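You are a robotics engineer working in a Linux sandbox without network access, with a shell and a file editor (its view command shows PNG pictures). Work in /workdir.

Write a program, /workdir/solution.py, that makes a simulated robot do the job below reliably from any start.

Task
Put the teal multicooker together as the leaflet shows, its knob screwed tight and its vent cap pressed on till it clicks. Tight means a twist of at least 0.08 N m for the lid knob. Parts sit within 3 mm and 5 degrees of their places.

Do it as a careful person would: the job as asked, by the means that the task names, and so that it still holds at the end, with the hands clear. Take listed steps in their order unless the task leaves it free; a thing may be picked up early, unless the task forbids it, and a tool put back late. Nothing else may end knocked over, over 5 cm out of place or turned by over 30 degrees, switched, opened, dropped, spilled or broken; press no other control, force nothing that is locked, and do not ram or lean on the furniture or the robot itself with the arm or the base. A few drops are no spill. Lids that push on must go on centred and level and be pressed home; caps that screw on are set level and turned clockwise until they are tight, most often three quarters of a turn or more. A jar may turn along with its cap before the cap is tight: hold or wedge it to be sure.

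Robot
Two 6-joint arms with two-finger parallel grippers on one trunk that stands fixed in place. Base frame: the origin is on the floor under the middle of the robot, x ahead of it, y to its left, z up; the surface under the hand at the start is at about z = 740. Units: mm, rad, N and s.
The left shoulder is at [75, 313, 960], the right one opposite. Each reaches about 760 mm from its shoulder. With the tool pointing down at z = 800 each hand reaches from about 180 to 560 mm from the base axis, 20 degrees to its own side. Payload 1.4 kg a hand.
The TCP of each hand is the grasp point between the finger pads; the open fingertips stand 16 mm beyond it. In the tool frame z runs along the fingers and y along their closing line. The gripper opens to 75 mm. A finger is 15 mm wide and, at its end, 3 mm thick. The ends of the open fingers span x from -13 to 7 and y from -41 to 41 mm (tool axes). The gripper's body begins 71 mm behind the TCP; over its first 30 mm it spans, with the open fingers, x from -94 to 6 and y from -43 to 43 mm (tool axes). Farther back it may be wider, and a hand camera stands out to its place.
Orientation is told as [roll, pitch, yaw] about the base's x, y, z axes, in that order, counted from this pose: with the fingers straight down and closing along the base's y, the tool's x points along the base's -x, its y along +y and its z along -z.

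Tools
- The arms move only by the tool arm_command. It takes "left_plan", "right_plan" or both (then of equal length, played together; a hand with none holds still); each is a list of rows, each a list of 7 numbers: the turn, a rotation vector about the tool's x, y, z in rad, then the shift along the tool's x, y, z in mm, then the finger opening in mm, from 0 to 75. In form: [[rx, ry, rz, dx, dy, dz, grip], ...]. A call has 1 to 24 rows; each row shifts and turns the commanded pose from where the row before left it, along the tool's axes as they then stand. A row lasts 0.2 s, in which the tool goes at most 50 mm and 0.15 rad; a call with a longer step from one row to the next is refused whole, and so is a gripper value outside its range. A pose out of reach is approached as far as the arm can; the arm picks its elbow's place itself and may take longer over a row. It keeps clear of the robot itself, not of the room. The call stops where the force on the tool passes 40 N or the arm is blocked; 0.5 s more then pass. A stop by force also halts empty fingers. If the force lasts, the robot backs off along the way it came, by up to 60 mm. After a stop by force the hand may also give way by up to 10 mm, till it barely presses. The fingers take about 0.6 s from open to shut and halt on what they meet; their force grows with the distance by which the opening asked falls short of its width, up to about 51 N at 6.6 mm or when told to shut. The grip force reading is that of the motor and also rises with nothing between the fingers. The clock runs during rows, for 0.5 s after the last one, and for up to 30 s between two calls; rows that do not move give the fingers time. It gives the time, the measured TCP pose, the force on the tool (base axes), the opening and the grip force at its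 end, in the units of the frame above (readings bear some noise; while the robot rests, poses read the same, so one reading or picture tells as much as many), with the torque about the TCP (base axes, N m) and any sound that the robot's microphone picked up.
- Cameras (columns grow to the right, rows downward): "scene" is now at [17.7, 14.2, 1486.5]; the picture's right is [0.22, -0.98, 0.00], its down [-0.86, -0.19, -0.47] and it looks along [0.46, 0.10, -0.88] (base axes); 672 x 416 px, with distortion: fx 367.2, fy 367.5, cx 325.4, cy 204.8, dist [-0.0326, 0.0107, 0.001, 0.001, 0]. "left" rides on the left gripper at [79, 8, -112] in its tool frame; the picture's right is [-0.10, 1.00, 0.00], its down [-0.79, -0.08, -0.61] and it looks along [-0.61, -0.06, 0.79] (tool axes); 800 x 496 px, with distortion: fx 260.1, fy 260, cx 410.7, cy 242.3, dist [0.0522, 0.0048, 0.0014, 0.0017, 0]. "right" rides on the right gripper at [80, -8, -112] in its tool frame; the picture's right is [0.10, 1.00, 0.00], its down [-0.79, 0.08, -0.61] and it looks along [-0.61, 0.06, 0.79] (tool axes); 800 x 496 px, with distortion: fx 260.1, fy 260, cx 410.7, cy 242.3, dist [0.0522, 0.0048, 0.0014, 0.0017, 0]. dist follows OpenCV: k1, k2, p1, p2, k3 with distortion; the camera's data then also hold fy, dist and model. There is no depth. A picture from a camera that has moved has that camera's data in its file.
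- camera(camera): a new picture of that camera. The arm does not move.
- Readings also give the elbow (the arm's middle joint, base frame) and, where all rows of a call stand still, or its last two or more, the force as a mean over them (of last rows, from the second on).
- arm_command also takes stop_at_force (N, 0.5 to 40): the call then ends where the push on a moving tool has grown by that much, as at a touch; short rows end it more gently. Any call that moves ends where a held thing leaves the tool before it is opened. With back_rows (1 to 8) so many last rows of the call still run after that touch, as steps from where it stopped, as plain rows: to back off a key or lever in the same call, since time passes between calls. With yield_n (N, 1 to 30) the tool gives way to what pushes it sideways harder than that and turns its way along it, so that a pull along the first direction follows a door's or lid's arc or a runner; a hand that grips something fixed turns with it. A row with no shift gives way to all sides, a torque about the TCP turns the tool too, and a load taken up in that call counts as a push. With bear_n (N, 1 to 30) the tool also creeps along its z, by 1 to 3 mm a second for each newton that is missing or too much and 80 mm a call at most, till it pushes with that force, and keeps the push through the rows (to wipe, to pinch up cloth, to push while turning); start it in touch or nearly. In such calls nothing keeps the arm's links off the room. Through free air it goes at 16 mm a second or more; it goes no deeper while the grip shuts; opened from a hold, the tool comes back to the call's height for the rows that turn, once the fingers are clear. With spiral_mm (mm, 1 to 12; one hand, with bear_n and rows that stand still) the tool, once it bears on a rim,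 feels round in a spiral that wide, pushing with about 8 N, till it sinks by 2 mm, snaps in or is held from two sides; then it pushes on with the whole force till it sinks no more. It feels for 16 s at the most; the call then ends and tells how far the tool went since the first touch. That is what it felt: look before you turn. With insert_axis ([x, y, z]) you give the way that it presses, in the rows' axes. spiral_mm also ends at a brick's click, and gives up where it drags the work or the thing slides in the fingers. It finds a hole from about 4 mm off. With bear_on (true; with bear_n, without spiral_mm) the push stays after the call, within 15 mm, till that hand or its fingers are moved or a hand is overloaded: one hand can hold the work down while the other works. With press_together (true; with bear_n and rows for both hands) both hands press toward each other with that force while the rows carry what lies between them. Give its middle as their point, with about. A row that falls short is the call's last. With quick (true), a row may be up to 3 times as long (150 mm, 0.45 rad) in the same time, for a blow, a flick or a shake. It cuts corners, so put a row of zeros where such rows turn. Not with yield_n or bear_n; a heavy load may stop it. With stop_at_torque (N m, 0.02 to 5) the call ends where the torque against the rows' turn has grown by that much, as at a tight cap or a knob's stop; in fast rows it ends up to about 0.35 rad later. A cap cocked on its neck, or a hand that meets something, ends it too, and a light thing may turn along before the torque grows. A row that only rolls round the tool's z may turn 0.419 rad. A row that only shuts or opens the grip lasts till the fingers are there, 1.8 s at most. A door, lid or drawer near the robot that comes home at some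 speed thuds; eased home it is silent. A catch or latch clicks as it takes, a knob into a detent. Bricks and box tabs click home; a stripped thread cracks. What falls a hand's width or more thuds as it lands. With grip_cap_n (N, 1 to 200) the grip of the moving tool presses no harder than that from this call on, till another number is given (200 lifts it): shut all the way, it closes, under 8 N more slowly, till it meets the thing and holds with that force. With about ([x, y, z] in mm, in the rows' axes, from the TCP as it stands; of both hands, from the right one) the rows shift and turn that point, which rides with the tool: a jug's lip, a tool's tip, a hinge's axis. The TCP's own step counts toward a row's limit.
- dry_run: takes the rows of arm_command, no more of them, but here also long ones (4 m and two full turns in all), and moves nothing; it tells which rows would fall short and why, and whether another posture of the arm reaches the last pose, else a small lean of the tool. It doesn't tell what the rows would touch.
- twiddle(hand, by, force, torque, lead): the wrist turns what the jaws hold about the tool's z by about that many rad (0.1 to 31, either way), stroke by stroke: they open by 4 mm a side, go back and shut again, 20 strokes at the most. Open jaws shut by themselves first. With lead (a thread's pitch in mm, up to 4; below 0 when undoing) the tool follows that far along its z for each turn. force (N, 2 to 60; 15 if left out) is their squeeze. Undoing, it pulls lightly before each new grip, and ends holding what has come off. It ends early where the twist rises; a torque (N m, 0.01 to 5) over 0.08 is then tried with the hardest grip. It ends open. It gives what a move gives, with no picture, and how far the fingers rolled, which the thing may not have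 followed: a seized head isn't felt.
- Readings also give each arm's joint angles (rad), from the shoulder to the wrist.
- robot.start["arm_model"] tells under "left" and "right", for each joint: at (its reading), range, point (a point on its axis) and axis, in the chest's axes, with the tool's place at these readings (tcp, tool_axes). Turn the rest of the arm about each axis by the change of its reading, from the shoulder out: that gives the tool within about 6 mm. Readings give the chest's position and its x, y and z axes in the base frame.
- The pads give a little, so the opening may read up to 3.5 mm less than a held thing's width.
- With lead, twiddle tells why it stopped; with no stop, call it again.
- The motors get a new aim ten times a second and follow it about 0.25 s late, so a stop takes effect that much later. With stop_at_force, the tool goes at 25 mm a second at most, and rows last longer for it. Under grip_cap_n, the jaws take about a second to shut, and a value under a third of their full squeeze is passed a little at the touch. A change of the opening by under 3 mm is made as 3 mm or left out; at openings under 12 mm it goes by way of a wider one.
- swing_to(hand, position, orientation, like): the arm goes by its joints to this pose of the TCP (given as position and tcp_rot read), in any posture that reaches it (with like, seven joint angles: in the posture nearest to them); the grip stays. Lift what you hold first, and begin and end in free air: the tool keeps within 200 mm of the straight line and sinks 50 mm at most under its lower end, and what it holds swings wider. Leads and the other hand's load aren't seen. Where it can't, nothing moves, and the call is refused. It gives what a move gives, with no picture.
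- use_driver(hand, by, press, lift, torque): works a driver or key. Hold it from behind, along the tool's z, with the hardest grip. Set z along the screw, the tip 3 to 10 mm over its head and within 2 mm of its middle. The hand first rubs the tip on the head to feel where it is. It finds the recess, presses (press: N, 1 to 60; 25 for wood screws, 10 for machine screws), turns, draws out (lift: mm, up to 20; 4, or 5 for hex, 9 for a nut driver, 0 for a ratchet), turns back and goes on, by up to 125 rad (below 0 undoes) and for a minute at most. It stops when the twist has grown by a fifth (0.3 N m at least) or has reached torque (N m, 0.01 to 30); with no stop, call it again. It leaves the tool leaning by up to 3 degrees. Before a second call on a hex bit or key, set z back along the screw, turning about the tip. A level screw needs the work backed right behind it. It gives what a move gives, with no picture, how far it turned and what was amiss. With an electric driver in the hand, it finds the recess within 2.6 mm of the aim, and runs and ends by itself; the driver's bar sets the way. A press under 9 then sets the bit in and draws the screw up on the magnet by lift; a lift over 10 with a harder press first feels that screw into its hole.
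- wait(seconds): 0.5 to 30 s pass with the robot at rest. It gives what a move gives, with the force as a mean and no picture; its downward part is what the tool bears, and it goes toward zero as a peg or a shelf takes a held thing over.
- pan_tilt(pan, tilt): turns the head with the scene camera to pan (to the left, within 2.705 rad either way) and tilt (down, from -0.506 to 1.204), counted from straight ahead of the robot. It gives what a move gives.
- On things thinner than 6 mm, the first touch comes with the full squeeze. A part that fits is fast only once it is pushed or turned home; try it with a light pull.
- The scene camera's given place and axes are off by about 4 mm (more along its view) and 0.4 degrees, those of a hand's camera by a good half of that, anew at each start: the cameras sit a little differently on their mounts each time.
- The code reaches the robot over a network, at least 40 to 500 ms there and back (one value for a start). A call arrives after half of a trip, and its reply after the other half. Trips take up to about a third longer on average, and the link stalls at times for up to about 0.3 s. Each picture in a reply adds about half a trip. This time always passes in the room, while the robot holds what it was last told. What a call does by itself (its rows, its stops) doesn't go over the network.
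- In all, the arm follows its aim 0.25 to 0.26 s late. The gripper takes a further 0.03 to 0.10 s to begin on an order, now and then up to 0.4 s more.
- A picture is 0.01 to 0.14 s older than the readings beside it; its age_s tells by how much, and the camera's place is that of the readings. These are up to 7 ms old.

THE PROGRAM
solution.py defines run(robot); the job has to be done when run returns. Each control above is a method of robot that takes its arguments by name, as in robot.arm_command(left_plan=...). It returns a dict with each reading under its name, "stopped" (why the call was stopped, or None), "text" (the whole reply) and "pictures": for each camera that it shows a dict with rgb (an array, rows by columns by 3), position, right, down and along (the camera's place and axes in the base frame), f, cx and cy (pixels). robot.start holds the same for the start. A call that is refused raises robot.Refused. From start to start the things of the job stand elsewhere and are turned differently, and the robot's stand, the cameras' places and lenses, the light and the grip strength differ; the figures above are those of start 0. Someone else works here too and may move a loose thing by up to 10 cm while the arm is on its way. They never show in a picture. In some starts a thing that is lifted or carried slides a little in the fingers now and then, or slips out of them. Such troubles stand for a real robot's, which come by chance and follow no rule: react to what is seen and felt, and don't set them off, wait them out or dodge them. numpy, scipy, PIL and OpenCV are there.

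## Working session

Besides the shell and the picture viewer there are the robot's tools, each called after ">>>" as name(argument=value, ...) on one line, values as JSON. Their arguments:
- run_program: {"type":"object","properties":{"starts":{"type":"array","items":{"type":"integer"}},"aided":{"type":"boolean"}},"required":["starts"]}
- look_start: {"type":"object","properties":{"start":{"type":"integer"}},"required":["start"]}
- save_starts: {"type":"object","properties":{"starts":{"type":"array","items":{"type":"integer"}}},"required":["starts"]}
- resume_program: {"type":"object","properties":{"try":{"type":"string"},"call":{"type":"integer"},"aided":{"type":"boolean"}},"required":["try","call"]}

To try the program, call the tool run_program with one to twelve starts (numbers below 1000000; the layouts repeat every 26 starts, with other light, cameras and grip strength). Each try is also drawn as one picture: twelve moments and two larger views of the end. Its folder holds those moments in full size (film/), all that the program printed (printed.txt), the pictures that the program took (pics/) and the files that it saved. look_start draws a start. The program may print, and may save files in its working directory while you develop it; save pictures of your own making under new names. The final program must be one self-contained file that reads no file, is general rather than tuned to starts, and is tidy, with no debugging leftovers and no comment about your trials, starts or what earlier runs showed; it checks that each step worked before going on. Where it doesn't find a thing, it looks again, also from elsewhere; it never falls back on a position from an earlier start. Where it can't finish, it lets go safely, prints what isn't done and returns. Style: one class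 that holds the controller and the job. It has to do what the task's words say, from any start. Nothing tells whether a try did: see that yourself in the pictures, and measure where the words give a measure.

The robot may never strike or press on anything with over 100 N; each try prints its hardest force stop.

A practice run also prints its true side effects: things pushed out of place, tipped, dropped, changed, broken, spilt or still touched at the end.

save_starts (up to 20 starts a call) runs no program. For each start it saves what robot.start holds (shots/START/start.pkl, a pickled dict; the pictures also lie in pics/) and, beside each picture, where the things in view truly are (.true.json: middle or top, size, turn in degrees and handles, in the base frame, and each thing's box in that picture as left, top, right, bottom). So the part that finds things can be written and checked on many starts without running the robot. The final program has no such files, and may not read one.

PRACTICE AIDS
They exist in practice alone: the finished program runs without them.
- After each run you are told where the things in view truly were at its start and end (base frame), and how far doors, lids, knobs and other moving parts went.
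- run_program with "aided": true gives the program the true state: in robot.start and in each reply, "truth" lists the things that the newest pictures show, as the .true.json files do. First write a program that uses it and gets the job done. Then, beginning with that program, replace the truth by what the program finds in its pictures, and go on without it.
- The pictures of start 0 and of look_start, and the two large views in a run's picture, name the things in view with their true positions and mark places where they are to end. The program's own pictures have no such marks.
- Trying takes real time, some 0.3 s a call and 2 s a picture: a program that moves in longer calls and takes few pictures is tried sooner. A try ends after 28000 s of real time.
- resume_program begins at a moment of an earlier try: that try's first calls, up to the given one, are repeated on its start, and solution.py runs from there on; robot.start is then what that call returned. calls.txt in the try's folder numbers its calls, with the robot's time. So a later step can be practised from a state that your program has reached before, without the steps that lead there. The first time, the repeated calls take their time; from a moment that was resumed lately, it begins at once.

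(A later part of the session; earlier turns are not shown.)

```bash
cd /workdir; cat src/d_plan.py
```

```text
    # ------------------------------------------------------------ planning

    # Balls (x, y, z, radius) that cover a finger, whose pad is at y = 0, and the rest of the hand.
    FINGER_BALLS = np.array(
        [(x, thick / 2, z, max(thick / 2, 2.5))
         for z, back, thick in ((13.5, -9, 4), (8, -13, 5), (2, -17, 6), (-6, -23, 8), (-16, -32, 11),
                                (-28, -47, 17), (-43, -78, 24), (-58, -90, 26))
         for x in np.linspace(7 - max(thick / 2, 2.5), back + max(thick / 2, 2.5), 3 + (z < -20))])
    HAND_BALLS = np.array(
        [(x, y, -79, 18) for x in (-78, -43, -8) for y in (-30, 0, 30)]
        + [(-44, 0, z, 36) for z in (-110, -140, -170)]
        + [(x, 0, -125, 12) for x in (5, 30, 55)] + [(89, y, -123, 21) for y in (-12, 12)], float)
    TILTS = np.array([-40, -32, -24, -16, -8, 0, 8, 16, 24, 32, 40, 46, 51, 60]) * DEG

    def hand_balls(self, gap):
        finger = self.FINGER_BALLS + [0, gap / 2, 0, 0]
        return np.vstack([finger, finger * [1, -1, 1, 1], self.HAND_BALLS])

    def balls_of(self, arm, joints, gap):
        """Middles and radii of balls that cover the hand, wrist and forearm at these joint readings."""
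        links, hand = self.true_links(arm, joints), self.hand_balls(gap)
        groups = [(5, hand[:, :3], hand[:, 3]), (4, [(-35, 0, -5), (-62, 0, -5)], [38, 38]),
                  (2, np.outer(np.linspace(0, arm.lengths[1], 6), UP), [58, 48, 36, 32, 32, 42])]
        return (np.concatenate([carry(links[..., k, :, :], points) for k, points, _ in groups], -2),
                np.concatenate([radii for _, _, radii in groups]))

    def bodies_but(self, *parts):
        return [(part.shape, part.pose) for part in self.known_parts() if not part.holder and part not in parts]

    @staticmethod
    def gaps_to(bodies, balls, radii):
        """The least gap between each set of balls and the bodies, up to about 60 mm."""
        gaps, radii = np.full(balls.shape[:-1], 60.0), np.broadcast_to(radii, balls.shape[:-1])
        for shape, pose in bodies:
            local = carry(invert(pose), balls)
            near = (norm(local - shape.middle) - radii < shape.size + 60) & (local[..., 2] - radii < shape.height + 60)
            gaps[near] = np.minimum(gaps[near], distance_to(shape, local[near]) - radii[near])
        return gaps.min(-1)

    def gaps_to_room(self, balls, radii):
        """The least gap to the wall, the counter, the leaflets behind the parts and the robot's own plate."""
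        x, y, z = np.moveaxis(balls, -1, 0)
        table = self.bounds
        back = max([table.front + 412] + [pose[0, 3] + 35 for _, pose in self.bodies_but()])
        gaps = [y - table.right + 10, np.maximum(table.left + 25 - y, z - 935), np.maximum(table.left + 80 - y, z - 1200),
                np.maximum(back + 0.15 * (z - TABLE_Z) - x, z - 1020), np.maximum(x - 178, z - 913)]
        return (np.min(gaps, 0) - radii).min(-1)

    @staticmethod
    def strain(arm, joints):
        """The cost of a posture: high near a joint's end or a straight elbow, endless beyond."""
        margin = np.minimum(joints - arm.limits[:, 0], arm.limits[:, 1] - joints)
        margin[..., 2] = np.minimum(margin[..., 2], (joints[..., 2] - arm.zeros[2] - 0.2) / 2.5)
        with np.errstate(invalid="ignore"):
            return np.where(margin.min(-1) > 0.05, 4 * np.exp(-np.maximum(margin, 0) / 0.1).sum(-1), np.inf)

    def grasps_of(self, part):
        """All ways to hold the part, as arrays over the hand's heading (24 steps) and the kind of hold. blindness is
        the cost of having the camera so steep over the part that it hardly sees the foot."""
        grips, sides, tilts = zip(*[(grip, side, tilt) for grip in part.grips
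                                    for side in ((-1, 1) if grip.radius else (1,)) for tilt in self.TILTS])
        ahead = np.array([frame((0, side * grip.radius, grip.height), turn((0, -tilt, 0)) @ FINGERS_DOWN) @ frame(-PAD)
                          for grip, side, tilt in zip(grips, sides, tilts)])
        costs = np.array([[grip.cost if heading in grip.headings else np.inf for grip in grips]
                          for heading in range(0, 360, 15)])
        askew = np.array(tilts) / DEG - [grip.tilt for grip in grips]
        return SimpleNamespace(tools=upright((0, 0, 0), np.arange(24) * 15 * DEG)[:, None] @ ahead, grips=grips,
                               costs=costs + (askew / 22) ** 2, blindness=(np.minimum(askew + 10, 0) / 9) ** 2)

    def costs_at(self, arm, part, pose, rise, bodies, setting=False):
        """For each grasp, the cost of having the hand on the part at this pose and so much above it."""
        grasps = self.grasps_of(part)
        joints = np.array([self.joints_to_reach(arm, shifted(pose, up * UP) @ grasps.tools) for up in (0, rise / 2, rise)])
        costs = self.strain(arm, joints).max(0) + np.resize(part.failures[arm.hand, setting], len(grasps.grips))
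        costs += np.nan_to_num(0.25 * joints[0, ..., 5] ** 2 + 1.5 * (joints[0, ..., 4] - np.pi / 2) ** 2)
        gaps = np.array([grip.width + 8 if setting else grip.opening for grip in grasps.grips])
        for gap in np.unique(gaps):
            tried = np.isfinite(costs) & (gaps == gap)
            if tried.any():
                balls, radii = self.balls_of(arm, joints[:, tried], gap)
                things = self.gaps_to(bodies, balls, radii).min(0) - (0 if setting else 3)
                room = self.gaps_to_room(balls, radii).min(0)
                floor = (balls[..., 2] - radii - TABLE_Z).min((0, 2))
                blocked = (things < 0) | (floor < 0.5) | (room < -12)
                costs[tried] += np.where(blocked, np.inf, 4 * np.exp(-things / 5) + 4 * np.exp(-room / 10))
        if setting:
            costs += grasps.blindness
        else:
            sight = carry(pose @ grasps.tools[np.isfinite(costs)], np.linspace(arm.mount[:3, 3], PAD, 10)[:7])
            costs[np.isfinite(costs)] += 3 * (self.gaps_to(bodies, sight, 0.0) < 8)
        return costs

    def costs_of_arms(self, *arguments, **options):
        return np.array([self.costs_at(arm, *arguments, **options) for arm in self.arms.values()])

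    def best_move(self, part, taking, setting, turns, first_turn=0):
        """The cheapest arm, grasp and turn (in steps of 15 degrees) for a move between two tables of costs."""
        taking = np.roll(taking, -first_turn, 1) + self.grasps_of(part).costs
        total = np.array([taking + np.roll(setting, -steps, 1) for steps in turns])
        turn_index, hand, *grasp = np.unravel_index(total.argmin(), total.shape)
        return SimpleNamespace(cost=total.min(), arm=self.arms[HANDS[hand]], grasp=tuple(grasp),
                               part=part, yaw=turns[turn_index] * 15 * DEG, spot=None)

    @staticmethod
    def turns_of(part):
        return range(0, 24, round(part.period / (15 * DEG)) or 1)

    def seat_of(self, part):
        """Where the part belongs: on the part under it, and as near to the cooker's own axis as that allows."""
        under, cooker = (self.place_of(self.parts[name]) for name in (SEATS[part.name].under, "cooker"))
        seat = carry(under, [SEATS[part.name].place])[0]
        if part.name in ("rack", "basket", "lid"):
            seat[:2] += np.clip((cooker[:2, 3] - seat[:2]) / 2, -0.5, 0.5)
        return upright(seat, yaw_of(cooker))

    def lift_of(self, part):
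        """How far the part has to rise to come free."""
        place = self.place_of(part)[:3, 3]
        if part.name in SEATS and place[2] > TABLE_Z + 20 and self.parts[SEATS[part.name].under].pose is not None:
            return max(self.seat_of(part)[2, 3] + SEATS[part.name].entry - place[2], 0) + 18
        return 22.0

    @staticmethod
    def hover_of(part):
        """How far above its grasp the hand stops to look."""
        return part.shape.height - part.grips[0].height + 40

    def taking_costs(self, part):
        """The costs of taking the part where it is; of a held part, only the present grasp counts."""
        grasps = self.grasps_of(part)
        if part.pose is None:
            return np.full((len(HANDS), *grasps.costs.shape), np.inf)
        if not part.holder:
            return self.costs_of_arms(part, part.pose, max(self.hover_of(part), self.lift_of(part)), self.bodies_but(part))
        misfit = norm((part.pose @ grasps.tools - np.eye(4))[..., :3, :] * [50, 50, 50, 1]).sum(-1) + grasps.costs / 100
        return np.array([np.where((misfit == misfit.min()) & (arm is part.holder), 0, np.inf) for arm in self.arms.values()])

    def crowding(self, part, places):
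        """The cost of standing the part at each place: endless where it has no room on the table."""
        points = carry(places, part.shape.corners)
        gaps = np.minimum(self.gaps_to(self.bodies_but(part), points * [1, 1, 0] + (TABLE_Z + 10) * UP, 0.0),
                          self.gaps_to(self.bodies_but(part), points, 0.0))
        edge = points[..., part.shape.corners[:, 2] < 20, 0].min(-1) - self.bounds.front
        inside = np.array([self.overlaps(part, place) for place in places])
        return np.where((gaps > 12) & (edge > 10) & ~inside, 8 * np.exp(-gaps / 18) + 4 * np.exp(-np.abs(edge) / 15), np.inf)

    RELAY_COST, CAP_PUSH, KNOB_PUSH = 7.0, 34.0, 12.0

    def table_spots(self):
        return upright(list(itertools.product(self.bounds.front + np.arange(40, 300, 35), range(-420, 421, 35), [TABLE_Z])))

    def righting_costs(self, part):
        """Poses at which a part that lies could be stood up, and the costs of having the hand on it at each."""
        spots, chosen, shape = self.table_spots(), [], part.shape
        crowding = self.crowding(part, spots)
        for arm, reach in itertools.product(self.arms.values(), (240, 320, 420, 500)):
            chosen.append((crowding + np.abs(norm(spots[:, :2, 3] - arm.base[:2]) - reach) / 10 + np.abs(spots[:, 1, 3]) / 200).argmin())
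        poses = (spots[chosen, None] @ upright((0, 0, 0), np.arange(12) * 30 * DEG)).reshape(-1, 4, 4)
        costs = [self.costs_of_arms(part, pose @ invert(shape.pose), shape.inner.height + 20, self.bodies_but(part)) for pose in poses]
        return poses, np.array(costs) + np.repeat(crowding[chosen], 12)[:, None, None, None]

    def plan_relay(self, part, taking, seating):
        """The best move to a place on the table from where the part can be taken anew."""
        spots = self.table_spots()
        crowding, best = self.crowding(part, spots), SimpleNamespace(cost=np.inf)
        reaches = np.array([norm(spots[:, :2, 3] - arm.base[:2]) for arm in self.arms.values()])
        takers, seaters = (np.isfinite(table).any((1, 2)) for table in (taking, seating))
        far = sum(np.abs(reaches[able] - 340).min(0, initial=1e4) for able in (takers, seaters))
        tried = []
        for index in np.argsort(crowding + far / 40):
            spot = spots[index]
            if len(tried) < 14 and np.isfinite(crowding[index]) and all(norm(spot[:2, 3] - t) > 60 for t in tried):
                tried.append(spot[:2, 3])
                there = self.costs_of_arms(part, spot, self.hover_of(part), self.bodies_but(part))
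                for steps in range(round(part.period / (15 * DEG)) or 1):
                    move = self.best_move(part, taking, there, (np.array(self.turns_of(part)) + steps) % 24)
                    move.cost += self.best_move(part, there, seating, self.turns_of(part), steps).cost
                    move.cost, move.spot = move.cost + crowding[index] + self.RELAY_COST, spot
                    if move.cost < best.cost and np.isfinite(self.crowding(part, spot[None] @ upright((0, 0, 0), move.yaw))):
                        best = move
        return best

    def plan(self, part, direct=True):
        """The part's next move: to its seat or, where that is much easier, first to another place on the table."""
        taking = self.taking_costs(part)
        seating = self.righting_costs(part)[1].min(0) if part.lying else self.costs_of_arms(
            part, self.seat_of(part), SEATS[part.name].entry + 20, self.bodies_but(part), setting=True)
        move = self.best_move(part, taking, seating + (0 if direct else np.inf), self.turns_of(part))
        if move.cost > seating.min() + 2 * self.RELAY_COST:
            move = min(move, self.plan_relay(part, taking, seating), key=lambda move: move.cost)
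        if np.isfinite(move.cost):
            return move
        others = [other for other in self.known_parts() if other.name in SEATS and other is not part and not other.seated]
        for other in others if direct and not part.holder else ():
            costs = self.costs_of_arms(part, part.pose, self.hover_of(part), self.bodies_but(part, other))
            if np.isfinite(costs + self.grasps_of(part).costs).any() > np.isfinite(taking + self.grasps_of(part).costs).any():
                return self.plan(other, direct=False)
        raise Setback(f"there is no way to move the {part.name}")

    def plan_stroke(self, part, pose, bodies, turns):
        """The arm and grasp that turn the part best, where it is, by one of these turns (in steps of 15 degrees)."""
        costs, moves = self.costs_of_arms(part, pose, 25, bodies), []
        for steps in turns:
            swept = np.mean([np.roll(costs, -step, 1) for step in range(min(steps, 0), max(steps, 0) + 1)], 0)
            moves.append(self.best_move(part, swept + 30 / max(abs(steps), 1), np.zeros_like(costs), [steps]))
        return min(moves, key=lambda move: move.cost)

    def plan_press(self, pose, bodies):
        """The arm and grasp that can best press the cap down at this pose."""
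        cap = self.parts["cap"]
        costs = self.costs_of_arms(cap, pose, 25, bodies)
        for table, arm in zip(costs, self.arms.values()):
            joints = self.joints_to_reach(arm, pose @ self.grasps_of(cap).tools[np.isfinite(table)])
            table[np.isfinite(table)] += np.maximum(self.CAP_PUSH - self.hardest_push(arm, joints), 0) if len(joints) else 0
        return self.best_move(cap, costs, np.zeros_like(costs), [0])

    def ease_at(self, stand, takings):
        """The cost of pressing the cap and of putting the cup and the paddle into a cooker that stands so."""
        places = {"cooker": stand}
        for name, seat in SEATS.items():
            places[name] = places[seat.under] @ frame(seat.place)
        stack = [(SHAPES[name], places[name]) for name in ("cooker", "basket", "lid", "knob", "cap")]
        cost = 2 * self.plan_press(places["cap"], stack[:3]).cost
        for name, taking in takings.items():
            part = self.parts[name]
            seating = self.costs_of_arms(part, places[name], SEATS[name].entry + 20, stack, setting=True)
            cost += min(self.best_move(part, taking, seating, self.turns_of(part)).cost,
                        (seating + self.grasps_of(part).costs).min() + 2 * self.RELAY_COST)
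        return cost

    def plan_stand(self):
        """The move that brings the cooker to where the arms reach all its seats; None if it stands well."""
        cooker = self.parts["cooker"]
        takings = {name: self.taking_costs(self.parts[name]) for name in ("cup", "paddle")}
        taking, pose = self.taking_costs(cooker), self.place_of(cooker)

        def knob_cost(spot):
            return 2 * self.plan_stroke(self.parts["knob"], shifted(spot, KNOB_HEIGHT * UP), [], (-4, -6, -9)).cost

        best = SimpleNamespace(cost=np.inf if cooker.holder else knob_cost(pose) + self.ease_at(pose, takings) - 12, spot=None)
        for spot in self.free_spots(cooker, np.arange(24) * 15 * DEG):
            crowding, cost = self.crowding(cooker, spot @ upright((0, 0, 0), np.arange(24) * 15 * DEG)), knob_cost(spot)
            there = self.costs_of_arms(cooker, spot, 22, self.bodies_but(cooker))
            for steps in range(self.random.integers(2), 24, 2):
                move = self.best_move(cooker, taking, there, [steps])
                move.cost, move.spot = move.cost / 2 + cost + crowding[steps], spot
                if move.cost < best.cost:
                    move.cost += self.ease_at(spot @ upright((0, 0, 0), move.yaw), takings)
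                    best = min(best, move, key=lambda move: move.cost)
        return best

    def free_spots(self, cooker, yaws):
        """A few places, well within reach of both arms, where the cooker has room at one of these turns."""
        places = np.array(list(itertools.product(max(self.bounds.front + 105, 330) + np.arange(0, 161, 10),
                                                 range(-170, 171, 10), [TABLE_Z])))
        reach = np.min([norm((places - arm.base)[:, :2]) for arm in self.arms.values()], 0)
        found = []
        for place in places[np.argsort(np.maximum(reach, 350) + np.abs(places[:, 1]) / 8)]:
            if len(found) < 10 and all(norm(place - other) > 35 for other in found) and not self.overlaps(cooker, upright(place)):
                found += [place] * bool(np.isfinite(self.crowding(cooker, upright(place, yaws))).any())
        return [upright(place) for place in found]

    def way_cost(self, arm, path, bodies):
        """The cost of a way through joint readings (length, nearness to things, a held part's tilt and height), the
        share of that which is risk, and by how much it cuts into the least room that it should keep."""
        joints = along(path, np.linspace(0, 1, 49))
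        tools = self.true_links(arm, joints)[:, 5]
        lengths = norm(np.diff(tools[:, :3, 3], axis=0)) + 80 * norm(np.diff(joints, axis=0))
        balls, radii = self.balls_of(arm, joints, max(arm.gap, arm.opening))
        risk = 0.0
        if arm.held:
            places = tools @ arm.held.pose
            tilts = np.arccos(np.minimum(places[:, 2, 2], 1))
            risk += ((tilts.max() - max(tilts[0], tilts[-1])) / (15 * DEG)) ** 2
            risk += (places[:, 2, 3].max() - places[[0, -1], 2, 3].max()) / 12
            balls = np.concatenate([balls, carry(places, arm.held.shape.corners[::2])], 1)
            radii = np.r_[radii, np.zeros(balls.shape[1] - len(radii))]
        gaps = np.array([self.gaps_to(bodies, balls, radii), self.gaps_to_room(balls, radii) + 10,
                         (balls[..., 2] - radii - TABLE_Z).min(1)])
        cut = max(0, (np.minimum(gaps[:, [0, -1]].min(1), 15) - 2 - gaps.min(1)).max())
        risk += lengths @ np.exp((22 - gaps[:, 1:]) / 8).sum(0) / 30 + 20 * cut
        return SimpleNamespace(cost=lengths.sum() / 100 + risk, risk=risk, cut=cut, path=path)

    def route(self, arm, goal):
        """Joint waypoints to the goal, by way of a point over each end, that keep clear of everything."""
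        bodies, ends = self.bodies_but(), np.array([arm.joints, goal])
        tools, offsets = self.true_links(arm, ends)[:, 5], np.zeros((2, 3))
        best = self.way_cost(arm, ends, bodies)
        for attempt in range(600):
            if best.risk < 0.3 + attempt / 40 and (attempt >= (100 if arm.held else 25) or best.path is ends) or attempt > 200 and not best.cut:
                break
            wide = min(60 + attempt, 200)
            fresh = self.random.uniform([-wide, -wide, 0], [60, wide, 260], (2, 3)) * self.random.uniform(0, 1.2, (2, 1))
            changed = offsets + self.random.normal(0, [25, 25, 40], (2, 3))
            tried = np.where(self.random.random((2, 1)) < 0.3, offsets, changed if attempt % 2 else fresh)
            vias = self.joints_to_reach(arm, frame(tried) @ tools)
            vias[:, 3:] = np.clip(vias[:, 3:], arm.limits[3:, 0] + 0.1, arm.limits[3:, 1] - 0.1)
            if np.isfinite(self.strain(arm, vias)).all():
                way = self.way_cost(arm, np.vstack([ends[0], vias, ends[1]]), bodies)
                if way.cost < best.cost:
                    best, offsets = way, tried
        if best.cut > 6:
            raise Setback(f"there is no clear way for the {arm.hand} arm")
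        return best.path[1:]
```

```bash
cd /workdir; cat src/f_job.py src/z_run.py
```

```text
    # -------------------------------------------------- taking and setting

    LOOKOUTS = [(heading, reach, roll) for reach, roll in ((250, 0), (300, 80), (300, -80)) for heading in (0, 45)]

    def missing(self):
        return [part for part in self.parts.values() if part.pose is None and not part.seated]

    def forget(self, part):
        """Drops the part's estimate. What is seated on it comes back with it."""
        load = self.load_of(part)
        part.riders = [(rider, invert(part.pose) @ rider.pose) for rider in load[1:]]
        part.last, part.seated, self.searched = part.pose, False, False
        for lost in load:
            lost.pose = None

    def survey(self, *needed):
        """Looks over the table from the head and, for parts that it misses, from the hands."""
        for arm in self.arms.values():
            self.park(arm)
        view = self.look("scene")
        for name, share in view.shares.items():
            if share is not None and share < 0.5 and not self.parts[name].seated:
                self.forget(self.parts[name])
        self.find_parts(view)
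        for (heading, reach, roll), (arm, inward) in itertools.product(self.LOOKOUTS, zip(self.arms.values(), (-1, 1))):
            if not self.missing() or self.searched and all(part.pose is not None for part in needed):
                break
            lookout = upright(arm.base * [1, 1, 0], inward * heading * DEG) @ upright((reach, 0, TABLE_Z + 250), inward * roll * DEG)
            joints = self.joints_to_reach(arm, lookout @ frame(axes=FINGERS_DOWN))
            if not arm.held and self.strain(arm, joints) < 4 and self.gaps_to_room(*self.balls_of(arm, joints, arm.gap)) > 15:
                self.travel(arm, joints)
                self.find_parts(self.look(arm.hand))
        self.searched = True
        for part in needed:
            if part.pose is None:
                part.enough, part.refuted = max(part.enough - 0.04, 0.35), []
                raise Setback(f"the {part.name} can't be found")

    def grasp(self, move, hover=None):
        """Closes the fingers on the part. False if it turns out to stand otherwise than was planned for."""
        if not np.isfinite(move.cost):
            raise Setback(f"no hand reaches the {move.part.name}")
        part, arm, grasps = move.part, move.arm, self.grasps_of(move.part)
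        grip, grasp, planned = grasps.grips[move.grasp[1]], grasps.tools[move.grasp], part.pose
        rises = [hover, 0.0] if hover else [self.hover_of(part), self.hover_of(part) - 24, 0.0]
        arm.opening = grip.opening
        self.travel(arm, self.joints_to_reach(arm, shifted(planned @ grasp, rises[0] * UP)))
        for rise in rises:
            if rise < rises[0]:
                self.settle(arm, shifted(part.pose @ grasp, rise * UP), 1.5)
            view = self.look(arm.hand, part, *[self.parts["lid"]] * (part.seated and part.name in LID_WITH))
            if view.shares[part.name] is not None and view.shares[part.name] < part.enough:
                self.doubt(move)
            if abs(wrap(yaw_of(part.pose) - yaw_of(planned))) > 12 * DEG:
                self.back_off(arm, rises[0] - rise)
                return False
        self.settle(arm, part.pose @ grasp, 1.0)
        self.grip(arm, part, grip)
        return True

    def doubt(self, move):
        """The part didn't show where it was expected: it was moved, it is badly lit, or the arm is misjudged."""
        part = move.part
        part.enough = max(part.enough - 0.07, 0.35)
        self.blame(move, False, 2.0)
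        self.doubt_arm(move.arm, 0.7)
        if not part.seated:
            part.refuted.append(part.pose[:2, 3])
            self.forget(part)
        raise Setback(f"the {part.name} isn't where it was")

    def blame(self, move, setting, surcharge):
        """Makes the move's arm and tilt dearer for taking its part, or for seating it."""
        alike = np.abs(self.TILTS - self.TILTS[move.grasp[1] % len(self.TILTS)]) < 12 * DEG
        move.part.failures[move.arm.hand, setting] += surcharge * alike

    def take(self, move):
        """Grasps the part and lifts it. False if that has to be planned anew, as when it has slid in the fingers."""
        part, arm = move.part, move.arm
        if part.holder:
            return True
        if not self.grasp(move):
            return False
        arm.push, part.seated, place, held = WEIGHTS.get(part.name, 0.0), False, self.place_of(part), part.pose
        lifted = shifted(self.tool(arm), self.lift_of(part) * UP)
        for _ in range(3):
            if not self.slide(arm, lifted) or abs(self.miss(arm, lifted)[2]) < 4:
                break
        self.watch(arm)
        slid = norm(carry(part.pose @ invert(held), [PAD]) - PAD) > 6 or abs(arm.gap - arm.width) > 3
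        if slid and place[2, 3] < TABLE_Z + 10:
            self.set_down(arm, upright((*place[:2, 3], TABLE_Z), yaw_of(place)))
        return bool(part.holder)

    def back_off(self, arm, height):
        """Lifts the hand straight up, as far as the arm reaches."""
        path = self.joints_to_reach(arm, frame(np.outer(np.linspace(0, height, 5), UP)) @ self.tool(arm))
        self.drive(arm, path[np.isfinite(path).all(1)], 12.0)

    def grip(self, arm, part, grip):
        self.set_fingers(arm, 0)
        if not grip.width - 4 < arm.gap < grip.width + 3 or arm.gap < 1:
            self.set_fingers(arm, grip.opening)
            self.loosen(part, 4.0)
            raise Setback(f"the grasp on the {part.name} missed")
        if part.name in ("cup", "paddle") or part.lying:
            closing = (invert(part.pose) @ self.tool(arm))[:3, 1]
            self.reframe(part, upright((0, 0, 0), wrap(np.arctan2(closing[1], closing[0]), 90 * DEG if part.lying else part.period)))
        self.hand_over(part, arm)
        arm.width, arm.loose = arm.gap, grip.opening if part.lying else max(arm.gap + 13, 18)
        across = np.r_[part.pose[1, :3], 0, 0, 0]
        self.cover[np.ix_(part.rows, part.rows)] += np.outer(across, across)
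        self.loosen(part, 0.3, tilt=0.5 * DEG, yaw=3 * DEG, rise=0.3)
        self.watch(arm)

    def watch(self, arm, *others):
        """Measures anew how the part sits in the hand."""
        return self.look(arm.hand, arm.held, *others)

    def tool_for(self, arm, pose):
        """The TCP's pose that has the held part at this pose; a round part keeps its turn."""
        part = arm.held
        yaw = wrap(yaw_of(self.place_of(part)) - yaw_of(pose))
        yaw = round(yaw / part.period) * part.period if part.period else yaw
        return pose @ upright((0, 0, 0), yaw) @ invert(part.pose)

    def height_over(self, part, place):
        """How far the highest side of the part's foot stands over a place."""
        foot = part.shape.corners[part.shape.corners[:, 2] < part.shape.corners[:, 2].min() + 1] * [1, 1, 0]
        return carry(self.place_of(part), foot)[:, 2].max() - place[2, 3]

    def lower(self, arm, place, height, step, learn=False):
        """Lowers the held part in steps, on the line over its place, to this height or till it is held up."""
        wanted = self.place_of(arm.held)[2, 3] - place[2, 3]
        while height < wanted > self.height_over(arm.held, place) - 8:
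            wanted = max(wanted - step, height)
            self.slide(arm, self.tool_for(arm, shifted(place, wanted * UP)), 6.0, learn)

    def carry_to(self, move, place):
        """Carries the held part to a place, turned as the move has it."""
        self.travel(move.arm, self.joints_to_reach(move.arm, place @ upright((0, 0, 0), move.yaw) @ invert(move.part.pose)))
        self.allow(move.part, 4 * self.slack_of(move.part))

    def stand_down(self, move):
        """Carries the held part to its spot on the table and stands it there."""
        self.carry_to(move, shifted(move.spot, 20 * UP))
        self.watch(move.arm)
        self.set_down(move.arm, move.spot @ upright((0, 0, 0), move.yaw))

    def stand_up(self, move):
        """Stands the held part, which had fallen over, upright on the table."""
        poses, costs = self.righting_costs(move.part)
        move.spot = poses[costs[(slice(None), HANDS.index(move.arm.hand), *move.grasp)].argmin()]
        self.reframe(move.part, move.part.shape.pose)
        self.set_stance(move.part, False)
        self.stand_down(move)

    def set_down(self, arm, spot):
        part = arm.held
        self.settle(arm, self.tool_for(arm, shifted(spot, 8 * UP)), 3.0)
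        self.lower(arm, spot, -6.0, 4.0)
        self.release(arm)
        self.put(part, upright((*part.pose[:2, 3], TABLE_Z), yaw_of(part.pose)), 4.0, yaw=3 * DEG)
        self.back_off(arm, self.hover_of(part) - 10)
        self.look(arm.hand, part)

    def insert(self, move):
        """Brings the held part into the rim or onto the pin that takes it; where it is held up, tries beside."""
        part, arm, seat, cooker = move.part, move.arm, SEATS[move.part.name], self.parts["cooker"]
        around = (cooker, self.parts[seat.under])
        self.blame(move, True, 7.0)
        outward = 0.12 * (self.seat_of(part) - cooker.pose)[:3, 3] * [1, 1, 0]
        self.carry_to(move, shifted(self.seat_of(part), outward + (seat.entry + 20) * UP))
        shares = self.watch(arm, *around).shares
        if max(shares[other.name] or 0 for other in around) < 0.45:
            raise Setback(f"the {seat.under} isn't where it was")
        for attempt in range(8):
            aside = 0.9 * np.sqrt(max(attempt - 1, 0)) * np.array([np.cos(2.4 * attempt), np.sin(2.4 * attempt), 0])
            arm.push = WEIGHTS.get(part.name, 0.0)
            self.settle(arm, self.tool_for(arm, shifted(self.seat_of(part), aside + (seat.entry + 8) * UP)), 2.0)
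            self.watch(arm, *around)
            if self.enter(arm, shifted(self.seat_of(part), aside)):
                part.proud = seat.proud
                self.leave_seated(arm)
                return
        self.back_off(arm, self.lift_of(part))
        self.stand_down(self.plan(part, direct=False))
        raise Setback(f"the {part.name} didn't go in")

    def enter(self, arm, place):
        """Lowers the held part from over its seat. False where it is held up on the way."""
        part, seat = arm.held, SEATS[arm.held.name]
        self.lower(arm, place, seat.entry + 3, 3.0, learn=True)
        self.settle(arm, self.tool_for(arm, shifted(place, (seat.entry + 2.5) * UP)), 0.6, 9)
        inside = max(seat.entry - 7, 2.5)
        self.lower(arm, place, inside, 10.0)
        if self.height_over(part, place) > seat.entry - 3.5:
            self.bear_down(arm, self.tool_for(arm, shifted(place, inside * UP)), 2.0)
        if self.height_over(part, place) > seat.entry - 2.5:
            return False
        arm.push = 0.0
        if part.name in ("rack", "basket"):
            self.lower(arm, place, 5.0, 20.0, learn=True)
            self.watch(arm, self.parts["cooker"], self.parts[seat.under])
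            self.settle(arm, self.tool_for(arm, shifted(self.seat_of(part), 1.8 * UP)), 0.6, 8)
            return self.height_over(part, self.seat_of(part)) < 5
        self.lower(arm, place, seat.proud - 5, 15.0)
        if self.height_over(part, place) > seat.proud + 1.5:
            self.bear_down(arm, self.tool_for(arm, shifted(place, (seat.proud - 5) * UP)), 2.5)
        self.bear_down(arm, self.tool(arm), 0.0)
        self.watch(arm, self.parts["cooker"])
        return self.height_over(part, self.seat_of(part)) < seat.proud + 3

    def release(self, arm):
        """Eases the arm's push and opens the fingers."""
        if arm.push:
            self.bear_down(arm, self.tool(arm), 0.0)
        self.set_fingers(arm, arm.loose)
        self.hand_over(arm.held, None)

    def leave_seated(self, arm, rise=None):
        """Lets go of the part on its seat, and checks from above that it stays there."""
        part, seat = arm.held, SEATS[arm.held.name]
        self.release(arm)
        self.loosen(self.parts[seat.under], 0.5 * (seat.under != "cooker"))
        self.loosen(part, 2.0 if part.name == "rack" else 1.0, tilt=3 * DEG, yaw=1.5 * DEG, rise=3.0)
        self.rest(part)
        part.seated = True
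        self.back_off(arm, rise or self.hover_of(part) - 10)
        view = self.look(arm.hand, self.parts["cooker"], self.parts[seat.under], part)
        self.check_seat(view, part)

    def check_seat(self, view, part):
        """Makes sure that no pose off its seat fits the part's picture clearly better."""
        if view.shares[part.name] is not None and view.shares[part.name] < 0.7:
            spread = np.diag([4, 4, 6, 7 * DEG, 7 * DEG, 3 * DEG * bool(part.period)]) ** 2
            fit = self.best_fit(view, part, self.cover_in_view(view, part)[1] + spread, 4)
            if fit and fit.share > max(0.6, view.shares[part.name] + 0.15):
                self.put(part, fit.pose, 2.0, tilt=2 * DEG, yaw=2 * DEG, rise=2.0)
                if tilt_of(fit.pose) > 3 * DEG or fit.pose[2, 3] - self.seat_of(part)[2, 3] > SEATS[part.name].proud + 2.5:
                    part.seated = False
                    raise Setback(f"the {part.name} isn't down in its place")
            elif view.shares[part.name] < 0.3:
                self.forget(part)
                raise Setback(f"the {part.name} didn't stay in its place")

    def bear_down(self, arm, tool, force):
        """Pushes the held part down with this force, the TCP being at about this pose."""
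        arm.push = -force
        return self.slide(arm, tool, 8.0, learn=False)

    # ------------------------------------------------------------- the job
    # Each step is repeated till it returns True.

    def stand_cooker(self):
        """Stands the cooker where the arms reach all its seats."""
        cooker = self.parts["cooker"]
        self.survey(cooker)
        move = self.plan_stand()
        if move.spot is not None and self.take(move):
            self.stand_down(move)
        return move.spot is None

    def install(self, part):
        """Makes the next move that brings the part to its seat."""
        self.survey(self.parts["cooker"], part)
        if part.seated and (part.name != "rack" or self.centred(part)):
            return True
        move = self.plan(part)
        if self.take(move):
            self.heard = ""
            move = self.plan(move.part, direct=move.part is part)
            if move.spot is not None:
                self.stand_down(move)
            elif move.part.lying:
                self.stand_up(move)
            else:
                self.insert(move)
        return False

    def centred(self, part, turned=0.0):
        """Whether the part is near enough to the cooker's axis. The demand is eased each time that it fails."""
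        near = norm((part.pose - self.parts["cooker"].pose)[:2, 3]) + turned < part.play
        part.play = part.play if near else min(part.play + 0.25, 2.8)
        return near

    def press_cap(self):
        """Presses the cap down, harder and harder, till it clicks."""
        cap = self.parts["cap"]
        if not cap.seated:
            self.install(cap)
            return False
        move = self.plan_press(cap.pose, self.bodies_but(cap))
        if not self.clicked() and self.grasp(move, hover=25):
            arm, tool = move.arm, self.tool(move.arm)
            for force in np.arange(4, min(self.hardest_push(arm, arm.joints), self.CAP_PUSH) + 1, 2.5):
                if self.clicked() or not self.bear_down(arm, tool, force):
                    break
            self.bear_down(arm, tool, 0.0)
            self.leave_seated(arm)
        if self.clicked():
            self.merge(cap)
        return cap.merged

    def merge(self, part):
        part.pose, part.merged, self.parts["lid"].shape = None, True, LID_WITH[part.name]

    def clicked(self):
        return "snap" in self.heard or "click" in self.heard

    def screw_knob(self):
        """Gives the knob a stroke. It is tight once the lid goes along, though that is pressed hard on its seat."""
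        knob, lid = self.parts["knob"], self.parts["lid"]
        if not knob.seated:
            self.install(knob)
            return False
        longest = min(round(24 * knob.proud / KNOB_PITCH) + 3, 11)
        move = self.plan_stroke(knob, upright(knob.pose[:3, 3], yaw_of(knob.pose)), self.bodies_but(knob),
                                range(-longest, -2))
        if not self.grasp(move, hover=25):
            return False
        arm, before, was_seen = move.arm, yaw_of(lid.pose), lid.aimed
        place = upright(self.place_of(knob)[:3, 3], yaw_of(self.place_of(knob)))
        self.bear_down(arm, self.tool(arm), self.KNOB_PUSH)
        tools = place @ upright((0, 0, 0), np.linspace(0, move.yaw, 16)) @ invert(knob.pose)
        if not self.drive(arm, self.joints_to_reach(arm, tools), 22.0, learn=False):
            raise Setback("the stroke on the knob was stopped")
        lid.aimed, knob.proud = False, max(knob.proud + KNOB_PITCH * move.yaw / (2 * np.pi), 0)
        self.leave_seated(arm, 25)
        down = knob.pose[2, 3] - self.seat_of(knob)[2, 3] < 2
        if was_seen and lid.aimed and down and wrap(yaw_of(lid.pose) - before) < -12 * DEG:
            self.merge(knob)
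            lid.grips = LID_BY_KNOB
        return knob.merged

    def square_lid(self):
        """Eases the lid up by its knob and sets it centred, with its vent to the round holder."""
        lid, basket, cooker = (self.parts[name] for name in ("lid", "basket", "cooker"))
        angle, aside = wrap(yaw_of(cooker.pose) - yaw_of(lid.pose)), (basket.pose - cooker.pose)[:3, 3] * [1, 1, 0]
        if lid.aimed and self.centred(lid, VENT_X * abs(angle)) and norm(aside) < 2.6:
            return True
        steps = int(np.clip(round(angle / (15 * DEG)), -11, 11))
        move = self.plan_stroke(lid, lid.pose, self.bodies_but(lid), {steps, int(steps / 2) or steps})
        if not self.grasp(move, hover=25):
            return False
        arm, start = move.arm, self.place_of(lid)
        angle = wrap(yaw_of(cooker.pose) - yaw_of(start))
        angle = angle if abs(angle - move.yaw) < 12 * DEG else move.yaw
        middle = self.seat_of(lid)[:3, 3] * UP + cooker.pose[:3, 3] * [1, 1, 0] - 0.3 * aside
        arm.push = WEIGHTS["lid"]
        for share in np.linspace(0, 1, int(abs(angle) / (40 * DEG)) + 2):
            tool = upright(middle + 2 * UP, yaw_of(start) + share * angle) @ invert(lid.pose)
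            self.slide(arm, tool)
        self.settle(arm, tool, 0.5, 10)
        arm.push = 0.0
        self.leave_seated(arm)
        return False

    def steps(self):
        """The job's steps in the leaflet's order, each with the words for it."""
        yield "standing the cooker within reach", self.stand_cooker
        for name in SEATS:
            yield f"putting the {name} in its place", partial(self.install, self.parts[name])
            if name == "cap":
                yield "pressing the cap on", self.press_cap
            if name == "knob":
                yield "screwing the knob tight", self.screw_knob
                yield "setting the lid straight", self.square_lid
        yield "checking the whole", self.check_all

    def check_all(self):
        """Looks the whole over with the hands clear, and sets right what has shifted."""
        self.survey(self.parts["cooker"])
        self.parts["lid"].play = 3.2
        return all(self.install(self.parts[name]) for name in ("cup", "paddle")) and self.square_lid()

    def recover(self):
        """Lifts the hands out of whatever they are in, and doubts what was learnt about the arms."""
        for arm in self.arms.values():
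            if np.abs(arm.joints - self.PARKED).max() > 0.1:
                arm.bias = np.zeros(6)
                if arm.held and arm.held.seated:
                    self.release(arm)
                arm.push = WEIGHTS.get(arm.held.name, 0.0) if arm.held else 0.0
                self.back_off(arm, self.lift_of(arm.held) if arm.held else 30)
                self.doubt_arm(arm, 0.2)

    def complete(self, step):
        """Repeats a step till it is done. False if that takes too many rounds or setbacks."""
        setbacks, shaken = 0, False
        for _ in range(24):
            try:
                if shaken:
                    self.recover()
                shaken = False
                if step():
                    return True
            except Setback as setback:
                print(f"Setback: {setback}.")
                setbacks, shaken = setbacks + 1, True
                if setbacks > 6:
                    break
        return False

    def empty_hands(self):
        """Stands what a hand still holds on the table, and lifts both arms away."""
        for arm in self.arms.values():
            if arm.held:
                taking = self.taking_costs(arm.held)
                move = self.plan_relay(arm.held, taking, np.zeros_like(taking))
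                if not np.isfinite(move.cost):
                    raise Setback(f"there is no room for the {arm.held.name}")
                self.stand_down(move)
            self.park(arm)
        return True

    def run(self):
        for hand in HANDS:
            self.measure_fingers(self.make_view(hand, self.robot.start["pictures"][hand]))
        self.call("pan_tilt", pan=0.05, tilt=1.0)
        steps = list(self.steps())
        while steps and self.complete(steps[0][1]):
            steps.pop(0)
        self.complete(self.empty_hands)
        print("Not done: " + ", ".join(words for words, _ in steps) + "." if steps else "The multicooker is together.")


def run(robot):
    Assembler(robot).run()
```

```bash
cd /workdir; cat dev/rec.py dev/dbg.py dev/p10.py dev/load.py dev/crop.py dev/show.py; cat dev/tr.sh
```

```text
# ---- development hooks
import pickle, sys, traceback
np.set_printoptions(precision=1, suppress=True, linewidth=220)


class Recorder:
    def __init__(self, robot):
        self.robot, self.Refused = robot, robot.Refused
        self.start = robot.start
        self.log = [("start", {}, self.slim(robot.start))]

    def slim(self, reply):
        r = dict(reply)
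        r["pictures"] = {k: {a: b for a, b in v.items() if a != "rgb"} for k, v in r.get("pictures", {}).items()}
        return r

    def __getattr__(self, name):
        def call(**kw):
            reply = getattr(self.robot, name)(**kw)
            self.log.append((name, kw, self.slim(reply)))
            return reply
        return call

    def save(self):
        pickle.dump(self.log, open("log.pkl", "wb"))


NAMES={'mini multicooker':'cooker','inner pot':'pot','steam rack':'rack','steamer basket':'basket','steel lid':'lid','drip cup':'cup','rice paddle':'paddle','vent cap':'cap','lid knob':'knob'}
import time as _time
def instrument(A, rec, pics=True):
    out = open("trace.txt", "w")
    def log(*a): print("%3d" % (len(rec.log) - 1), *a, file=out, flush=True)
    import builtins
    globals()["print"] = lambda *a, **k: (builtins.print(*a, **k), log("RECOVER", *a) if a and str(a[0]).startswith("Setback") else None)
    A.log = log; A.T = {}; A.views = []
    def wrapm(name, after=None, before=None):
        f = getattr(A, name)
        def g(*a, **k):
            if before: before(*a, **k)
            r = f(*a, **k)
            if after: after(r, *a, **k)
            return r
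        setattr(A, name, g)
    def rel(p):
        if p.name not in SEATS or A.parts[SEATS[p.name][0]].pose is None: return ""
        P = A.place_of(p); d = P[:3, 3] - A.seat_of(p)[:3, 3]
        if norm(d[:2]) > 30: return ""
        return "off %s tilt %.1f yaw %.1f" % (d, tilt_of(P) / DEG, wrap(yaw_of(P) - yaw_of(A.seat_of(p)), p.period) / DEG if p.period else 0)
    A.rel = rel
    def looked(v, cam, *w):
        T = {NAMES[t["name"]]: t for t in rec.log[-1][2].get("truth", []) if t["name"] in NAMES} if not isinstance(rec.log[-1][2].get("truth"), dict) else {}
        A.T.update(T); o = ""
        for p in {p.name: p for p in w}.values():
            if p.pose is None: continue
            P = A.place_of(p); o += " | %s %s %s" % (p.name, P[:3, 3], rel(p))
            if p.holder: o += " inhand %s %s" % (p.pose[:3, 3], turn_of(p.pose[:3, :3] @ A.h0.T) / DEG)
            if p.name in T:
                t = T[p.name]; m = carry(P, [p.shape.middle])[0]
                o += " ERR %s ttilt %s" % (m - t["centre"], t.get("tilt")) + (" dyaw %.0f" % (wrap(yaw_of(P) - t["yaw"] * DEG, p.period) / DEG) if p.period else "")
        log("look", cam, " ".join("%s%.2f" % (n[:3], x) for n, x in v.shares.items() if x), o)
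        if pics:
            im = np.clip(v.rgb[:, :, ::-1] * 0.85, 0, 255).astype(np.uint8)
            im = cv2.resize(im, None, fx=2, fy=2, interpolation=cv2.INTER_CUBIC)
            for p in A.known_parts():
                if p in w or v.shares.get(p.name):
                    e = A.edges_of(v, p, A.place_of(p))
                    if len(e.points):
                        for u, t in zip(A.pixels(v, carry(invert(A.eye_of(v)) @ A.place_of(p), e.points)), e.trust):
                            cv2.circle(im, tuple(((u + .5) * 2 - .5).round().astype(int)), 1, (255, 0, 255) if t > .9 else (0, 255, 0), -1)
            cv2.imwrite("o%03d.jpg" % (len(rec.log) - 1), im)
    def dump(*a, **k):
        st = {k: v for k, v in vars(A).items() if k in ("bounds", "gains", "arms", "parts", "errors", "cover")}
        kept = {n: (p.grips, p.shape) for n, p in A.parts.items()}
        for p in A.parts.values(): p.grips = p.shape = None
        pickle.dump(st, open("s%03d.pkl" % len(rec.log), "wb"))
        for n, p in A.parts.items(): p.grips, p.shape = kept[n]
    wrapm("look", looked, dump)
    def handed(r, part, holder):
        if holder: A.h0 = part.pose[:3, :3].copy()
    wrapm("hand_over", handed)
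    def slid(r, arm, tool, *a, **k):
        log("  slide", arm.hand[0], "miss", A.miss(arm, tool), "bias", (arm.bias * 1000).round().astype(int), "push", arm.push, rel(arm.held) if arm.held else "", "" if r else "STOPPED")
    wrapm("slide", slid)
    def called(r, control, **k):
        lines = [l for l in r["text"].split("\n") if not any(x in l for x in ("_position", "_tcp_rot", "_wrist_force", "_torque", "_finger_gap", "_grasp_force", "_joint angles", "_elbow", "chest", "head pan", "time:", "joints allow", "mean force", "stops so far"))]
        if any(lines) or r["stopped"]: log("  TEXT", r["stopped"], lines)
    wrapm("call", called)
    def taking(move):
        part = move.part; log("TAKE", part.name, move.arm.hand, "cost %.1f" % move.cost, "heading", move.grasp[0] * 15, "kind", move.grasp[1] // len(A.TILTS), "tilt %.0f" % (A.TILTS[move.grasp[1] % len(A.TILTS)] / DEG), "spot", None if move.spot is None else move.spot[:2, 3], "yaw %.0f" % (move.yaw / DEG), "t %.0f" % _time.process_time())
    wrapm("grasp", None, lambda m, **k: taking(m))
    wrapm("set_down", None, lambda a, s: log("SETDOWN", a.held.name, s[:2, 3]))
    wrapm("centred", lambda r, p, *a: log("CENTRED", p.name, r, (p.pose - A.parts["cooker"].pose)[:2, 3], "true", trueoff(p.name), trueoff("pot")))
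    def trueoff(n):
        if n not in A.T or "cooker" not in A.T: return None
        c = A.T["cooker"]; C = upright(c["centre"], c["yaw"] * DEG) @ frame((0, 2.5, 0))
        return np.array(A.T[n]["centre"][:2]) - C[:2, 3]
    wrapm("insert", None, lambda m: log("INSERT", m.part.name)); wrapm("stand_down", None, lambda m: log("STAND", m.part.name)); wrapm("release", None, lambda *a: log("LETGO"))
    wrapm("adopt", lambda r, v, p, f: log("FOUND", v.camera, p.name, p.pose[:3, 3], "%s yaw %.0f share %.2f" % ("LYING" if p.lying else "up", yaw_of(p.pose) / DEG, f.share), A.T.get(p.name, {}).get("centre")))
    wrapm("find_on_seat", lambda r, v, p: log("ONSEAT", v.camera, p.name, None if p.pose is None else rel(p), p.seated))
    wrapm("find_table", lambda r, m: log("TABLE", vars(r)))
    wrapm("forget", None, lambda p: log("FORGET", p.name))
    wrapm("set_fingers", lambda r, arm, o: log("  fingers", o, arm.gap))
    wrapm("travel", lambda r, arm, q: log("  travel", arm.hand, q * 100, "bias", arm.bias * 1000))


def endcheck(A, rec):
    T = {NAMES[t["name"]]: t for t in rec.camera(camera="scene").get("truth", []) if t["name"] in NAMES}
    if "cooker" not in T: return
    T = {**A.T, **T}
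    c = T["cooker"]; C = upright(c["centre"], c["yaw"] * DEG) @ frame((0, 2.5, 0))
    want = dict(pot=(0, 822), rack=(0, 808), basket=(0, 870), lid=(0, 909), cap=(VENT_X, 913), knob=(0, 935), cup=(-HOLDER_X, 801), paddle=(HOLDER_X, 842))
    o = "END"
    for n, (x, z) in want.items():
        if n in T:
            t = T[n]; d = carry(invert(C), [t["centre"]])[0]
            o += " %s[%.1f %+d%s%s]" % (n[:3], np.hypot(d[0] - x, d[1]), t["centre"][2] - z, " y%+d" % (wrap((t["yaw"] - c["yaw"]) * DEG, PERIODS[n]) / DEG) if n in PERIODS else "", " t%s" % t["tilt"] if t.get("tilt") else "")
    A.log(o)


def run(robot):
    rec = Recorder(robot)
    A = Assembler(rec); instrument(A, rec)
    try:
        A.run()
        endcheck(A, rec)
    finally:
        rec.save()
import sys,glob,json,pickle,os,time
os.environ['OMP_NUM_THREADS']='1';os.environ['OPENBLAS_NUM_THREADS']='1'
exec(''.join(open(f).read() for f in sorted(glob.glob('/workdir/src/[a-y]_*.py'))))
np.set_printoptions(precision=1,suppress=True,linewidth=200)
NAMES={'mini multicooker':'cooker','inner pot':'pot','steam rack':'rack','steamer basket':'basket','steel lid':'lid','drip cup':'cup','rice paddle':'paddle','vent cap':'cap','lid knob':'knob'}
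def truth(s):
    W={}
    for c in ['scene','left','right']:
        for t in json.load(open(f'/workdir/shots/{s%26}/pics/000_{c}.true.json'))['things']:
            if t['name'] in NAMES:
                n=NAMES[t['name']]; W[n]=upright((*t['centre'][:2],740),t['yaw']*DEG)@frame((0,2.5*(n=='cooker'),0))
    return W
def start(s): return pickle.load(open(f'/workdir/shots/{s}/start.pkl','rb'))
def loadpic(path):
    c=json.load(open(path+'.json')); c['rgb']=cv2.imread(path+'.png')[:,:,::-1].copy(); return c
def overlay(A,view,s=2,raw=None):
    im=cv2.resize(np.clip(view.rgb[:,:,::-1],0,255).astype(np.uint8),None,fx=s,fy=s,interpolation=cv2.INTER_CUBIC)
    for p in A.known_parts():
        e=A.edges_of(view,p,A.place_of(p))
        if len(e.points):
            for u,t in zip(A.pixels(view,carry(invert(A.eye_of(view))@A.place_of(p),e.points)),e.trust):
                cv2.circle(im,tuple(((u+.5)*s-.5).round().astype(int)),1,(255,0,255) if t>.9 else (0,255,0),-1)
    return im
def loadlog(folder):
    log=pickle.load(open(folder+'/log.pkl','rb'))
    files={c:iter(sorted(glob.glob(f'{folder}/pics/*_{c}.png'),key=lambda f:int(os.path.basename(f).split('_')[0]))) for c in ('scene','left','right')}
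    for i,(name,kw,r) in enumerate(log):
        for c,p in r['pictures'].items():
            f=next(files[c],None)
            if f: p['rgb']=cv2.imread(f)[:,:,::-1].copy(); p['file']=f
    return log
def sheet(ims,cols,path='/workdir/v.png'):
    ims=list(ims)
    while len(ims)%cols: ims.append(np.zeros_like(ims[0]))
    cv2.imwrite(path,np.vstack([np.hstack(ims[i:i+cols]) for i in range(0,len(ims),cols)]))
def at(folder,i,log=None):
    """The Assembler just before look number i, and that picture."""
    log=log or loadlog(folder)
    A=Assembler(SimpleNamespace(start=log[0][2])); vars(A).update(pickle.load(open('%s/s%03d.pkl'%(folder,i),'rb')))
    for q in A.parts.values(): q.grips=LID_BY_KNOB if q.name=='lid' and A.parts['knob'].merged else GRIPS[q.name]
    for q in A.parts.values(): q.shape=SHAPES[q.name] if q.name!='lid' or not A.parts['cap'].merged else LID_WITH['knob' if A.parts['knob'].merged else 'cap']
    for q in A.parts.values(): vars(q).update({k:v for k,v in vars(A.make_part(q.name,q.rows)).items() if k not in vars(q)}); q.failures=A.make_part(q.name,q.rows).failures; A.set_stance(q,q.lying)
    cam=log[i][1]['camera']; v=A.make_view(cam,log[i][2]['pictures'][cam]); v.shares={}; return A,v
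def scatter(x,y,xl,yl,title,size=(300,220),col=None):
    W,H=size; im=np.full((H,W,3),255,np.uint8)
    P=lambda a,b:(int((a-xl[0])/(xl[1]-xl[0])*W),int(H-(b-yl[0])/(yl[1]-yl[0])*H))
    for g in range(int(yl[0])//5*5,int(yl[1])+1,5): cv2.line(im,P(xl[0],g),P(xl[1],g),(220,220,220) if g else (120,120,120))
    cv2.line(im,P(0,yl[0]),P(0,yl[1]),(120,120,120))
    for k,(a,b) in enumerate(zip(x,y)): cv2.circle(im,P(a,b),2,(200,60,0) if col is None else col[k],-1)
    cv2.putText(im,title,(3,14),0,0.45,(0,0,0)); cv2.rectangle(im,(0,0),(W-1,H-1),(0,0,0)); return im
def status(A,v,p,pose=None,s=2,crop=True):
    """Overlay: green found, red missed, yellow weak; a tick shows the offset x4."""
    pose=A.place_of(p) if pose is None else pose
    e=A.edges_of(v,p,pose); px,n,_=A.projected(v,e,invert(A.eye_of(v))@pose); off,sure=A.nearest_edges(v,e,px,n,3.5)
    im=cv2.resize(np.clip(v.rgb[:,:,::-1]*0.85,0,255).astype(np.uint8),None,fx=s,fy=s,interpolation=cv2.INTER_CUBIC)
    U=lambda u:tuple(((u+.5)*s-.5).round().astype(int))
    for u,m,o,su in zip(px,n,off,sure):
        c=(0,255,255) if su<0.5 else (0,255,0) if abs(o)<1.1 else (0,0,255)
        cv2.circle(im,U(u),2,c,-1)
        if su>=0.5: cv2.line(im,U(u),U(u+3*o*m),c,1)
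    if crop:
        c=((px.min(0)+px.max(0))/2*s).astype(int); W,H=800,620; x=int(np.clip(c[0]-W/2,0,im.shape[1]-W)); y=int(np.clip(c[1]-H/2,0,im.shape[0]-H)); im=im[y:y+H,x:x+W]
    return im
"""crop.py run part halfsize look... : the overlay pictures around a part"""
exec(open('/workdir/dev/load.py').read())
f='/workdir/runs/'+sys.argv[1]; log=loadlog(f); ims=[]; name=sys.argv[2]; h=int(sys.argv[3]); s=int(round(330/h))
for i in map(int,sys.argv[4:]):
    A,v=at(f,i,log); p=A.parts[name]; A.measure_all(v,[name,'cooker'])
    u=A.pixels(v,carry(invert(A.eye_of(v))@A.place_of(p),[p.shape.middle*[1,1,.5]]))[0]
    im=overlay(A,v,s); im=cv2.copyMakeBorder(im,h*s,h*s,h*s,h*s,0); x,y=(u*s).astype(int)
    ims.append(im[y:y+2*h*s,x:x+2*h*s])
sheet(ims,min(3,len(ims)))
"""show.py run part zoom look... : status overlays, before (the filter's prior) and after each look"""
exec(open('/workdir/dev/load.py').read())
f='/workdir/runs/'+sys.argv[1]; log=loadlog(f); ims=[]; name=sys.argv[2]; s=int(sys.argv[3])
for i in map(int,sys.argv[4:]):
    A,v=at(f,i,log); p=A.parts[name]; P0=A.place_of(p)
    sh=A.measure_all(v,[name]); print(i,'share',sh[name] and round(sh[name],2),'change',twist_of(invert(P0)@A.place_of(p))*[1,1,1,57,57,57])
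    ims.append(cv2.resize(status(A,v,p,None,s),None,fx=.6,fy=.6,interpolation=cv2.INTER_AREA))
sheet(ims,min(3,len(ims)))
#!/bin/bash
# tr.sh folder from to : compact trace
awk -v a=$2 -v b=$3 '$1>=a && $1<=b' /workdir/runs/$1/trace.txt | sed -E 's/ +/ /g; s/\[ /[/g; s/ \]/]/g; s/\. / /g; s/\.\]/]/g; s/ bias \[[^]]*\]//; s/ push 0.0//' | cut -c1-${4:-200}
```

```bash
cd /workdir; grep -nE "RECOVER|PLAN|STAND|END" runs/035_start167/trace.txt | cut -c1-200 | tail -30
```

```text
26: 17 STAND cooker
528:531 STAND cup
542:544 RECOVER Setback: the cup didn't go in.
641:644 STAND cup
654:656 RECOVER Setback: the cup didn't go in.
741:744 STAND cup
756:758 RECOVER Setback: the cup didn't go in.
796:800 RECOVER Setback: the cup can't be found.
835:842 RECOVER Setback: the cup can't be found.
874:884 RECOVER Setback: the cup can't be found.
913:926 RECOVER Setback: the cup can't be found.
914:928 END pot[0.7 +0] rac[1.4 +1] bas[0.7 +0] lid[0.7 +0 y+0] cap[0.4 +0] kno[0.7 +0] cup[231.2 -46 y-18 t90] pad[483.6 -35 y-73]
```

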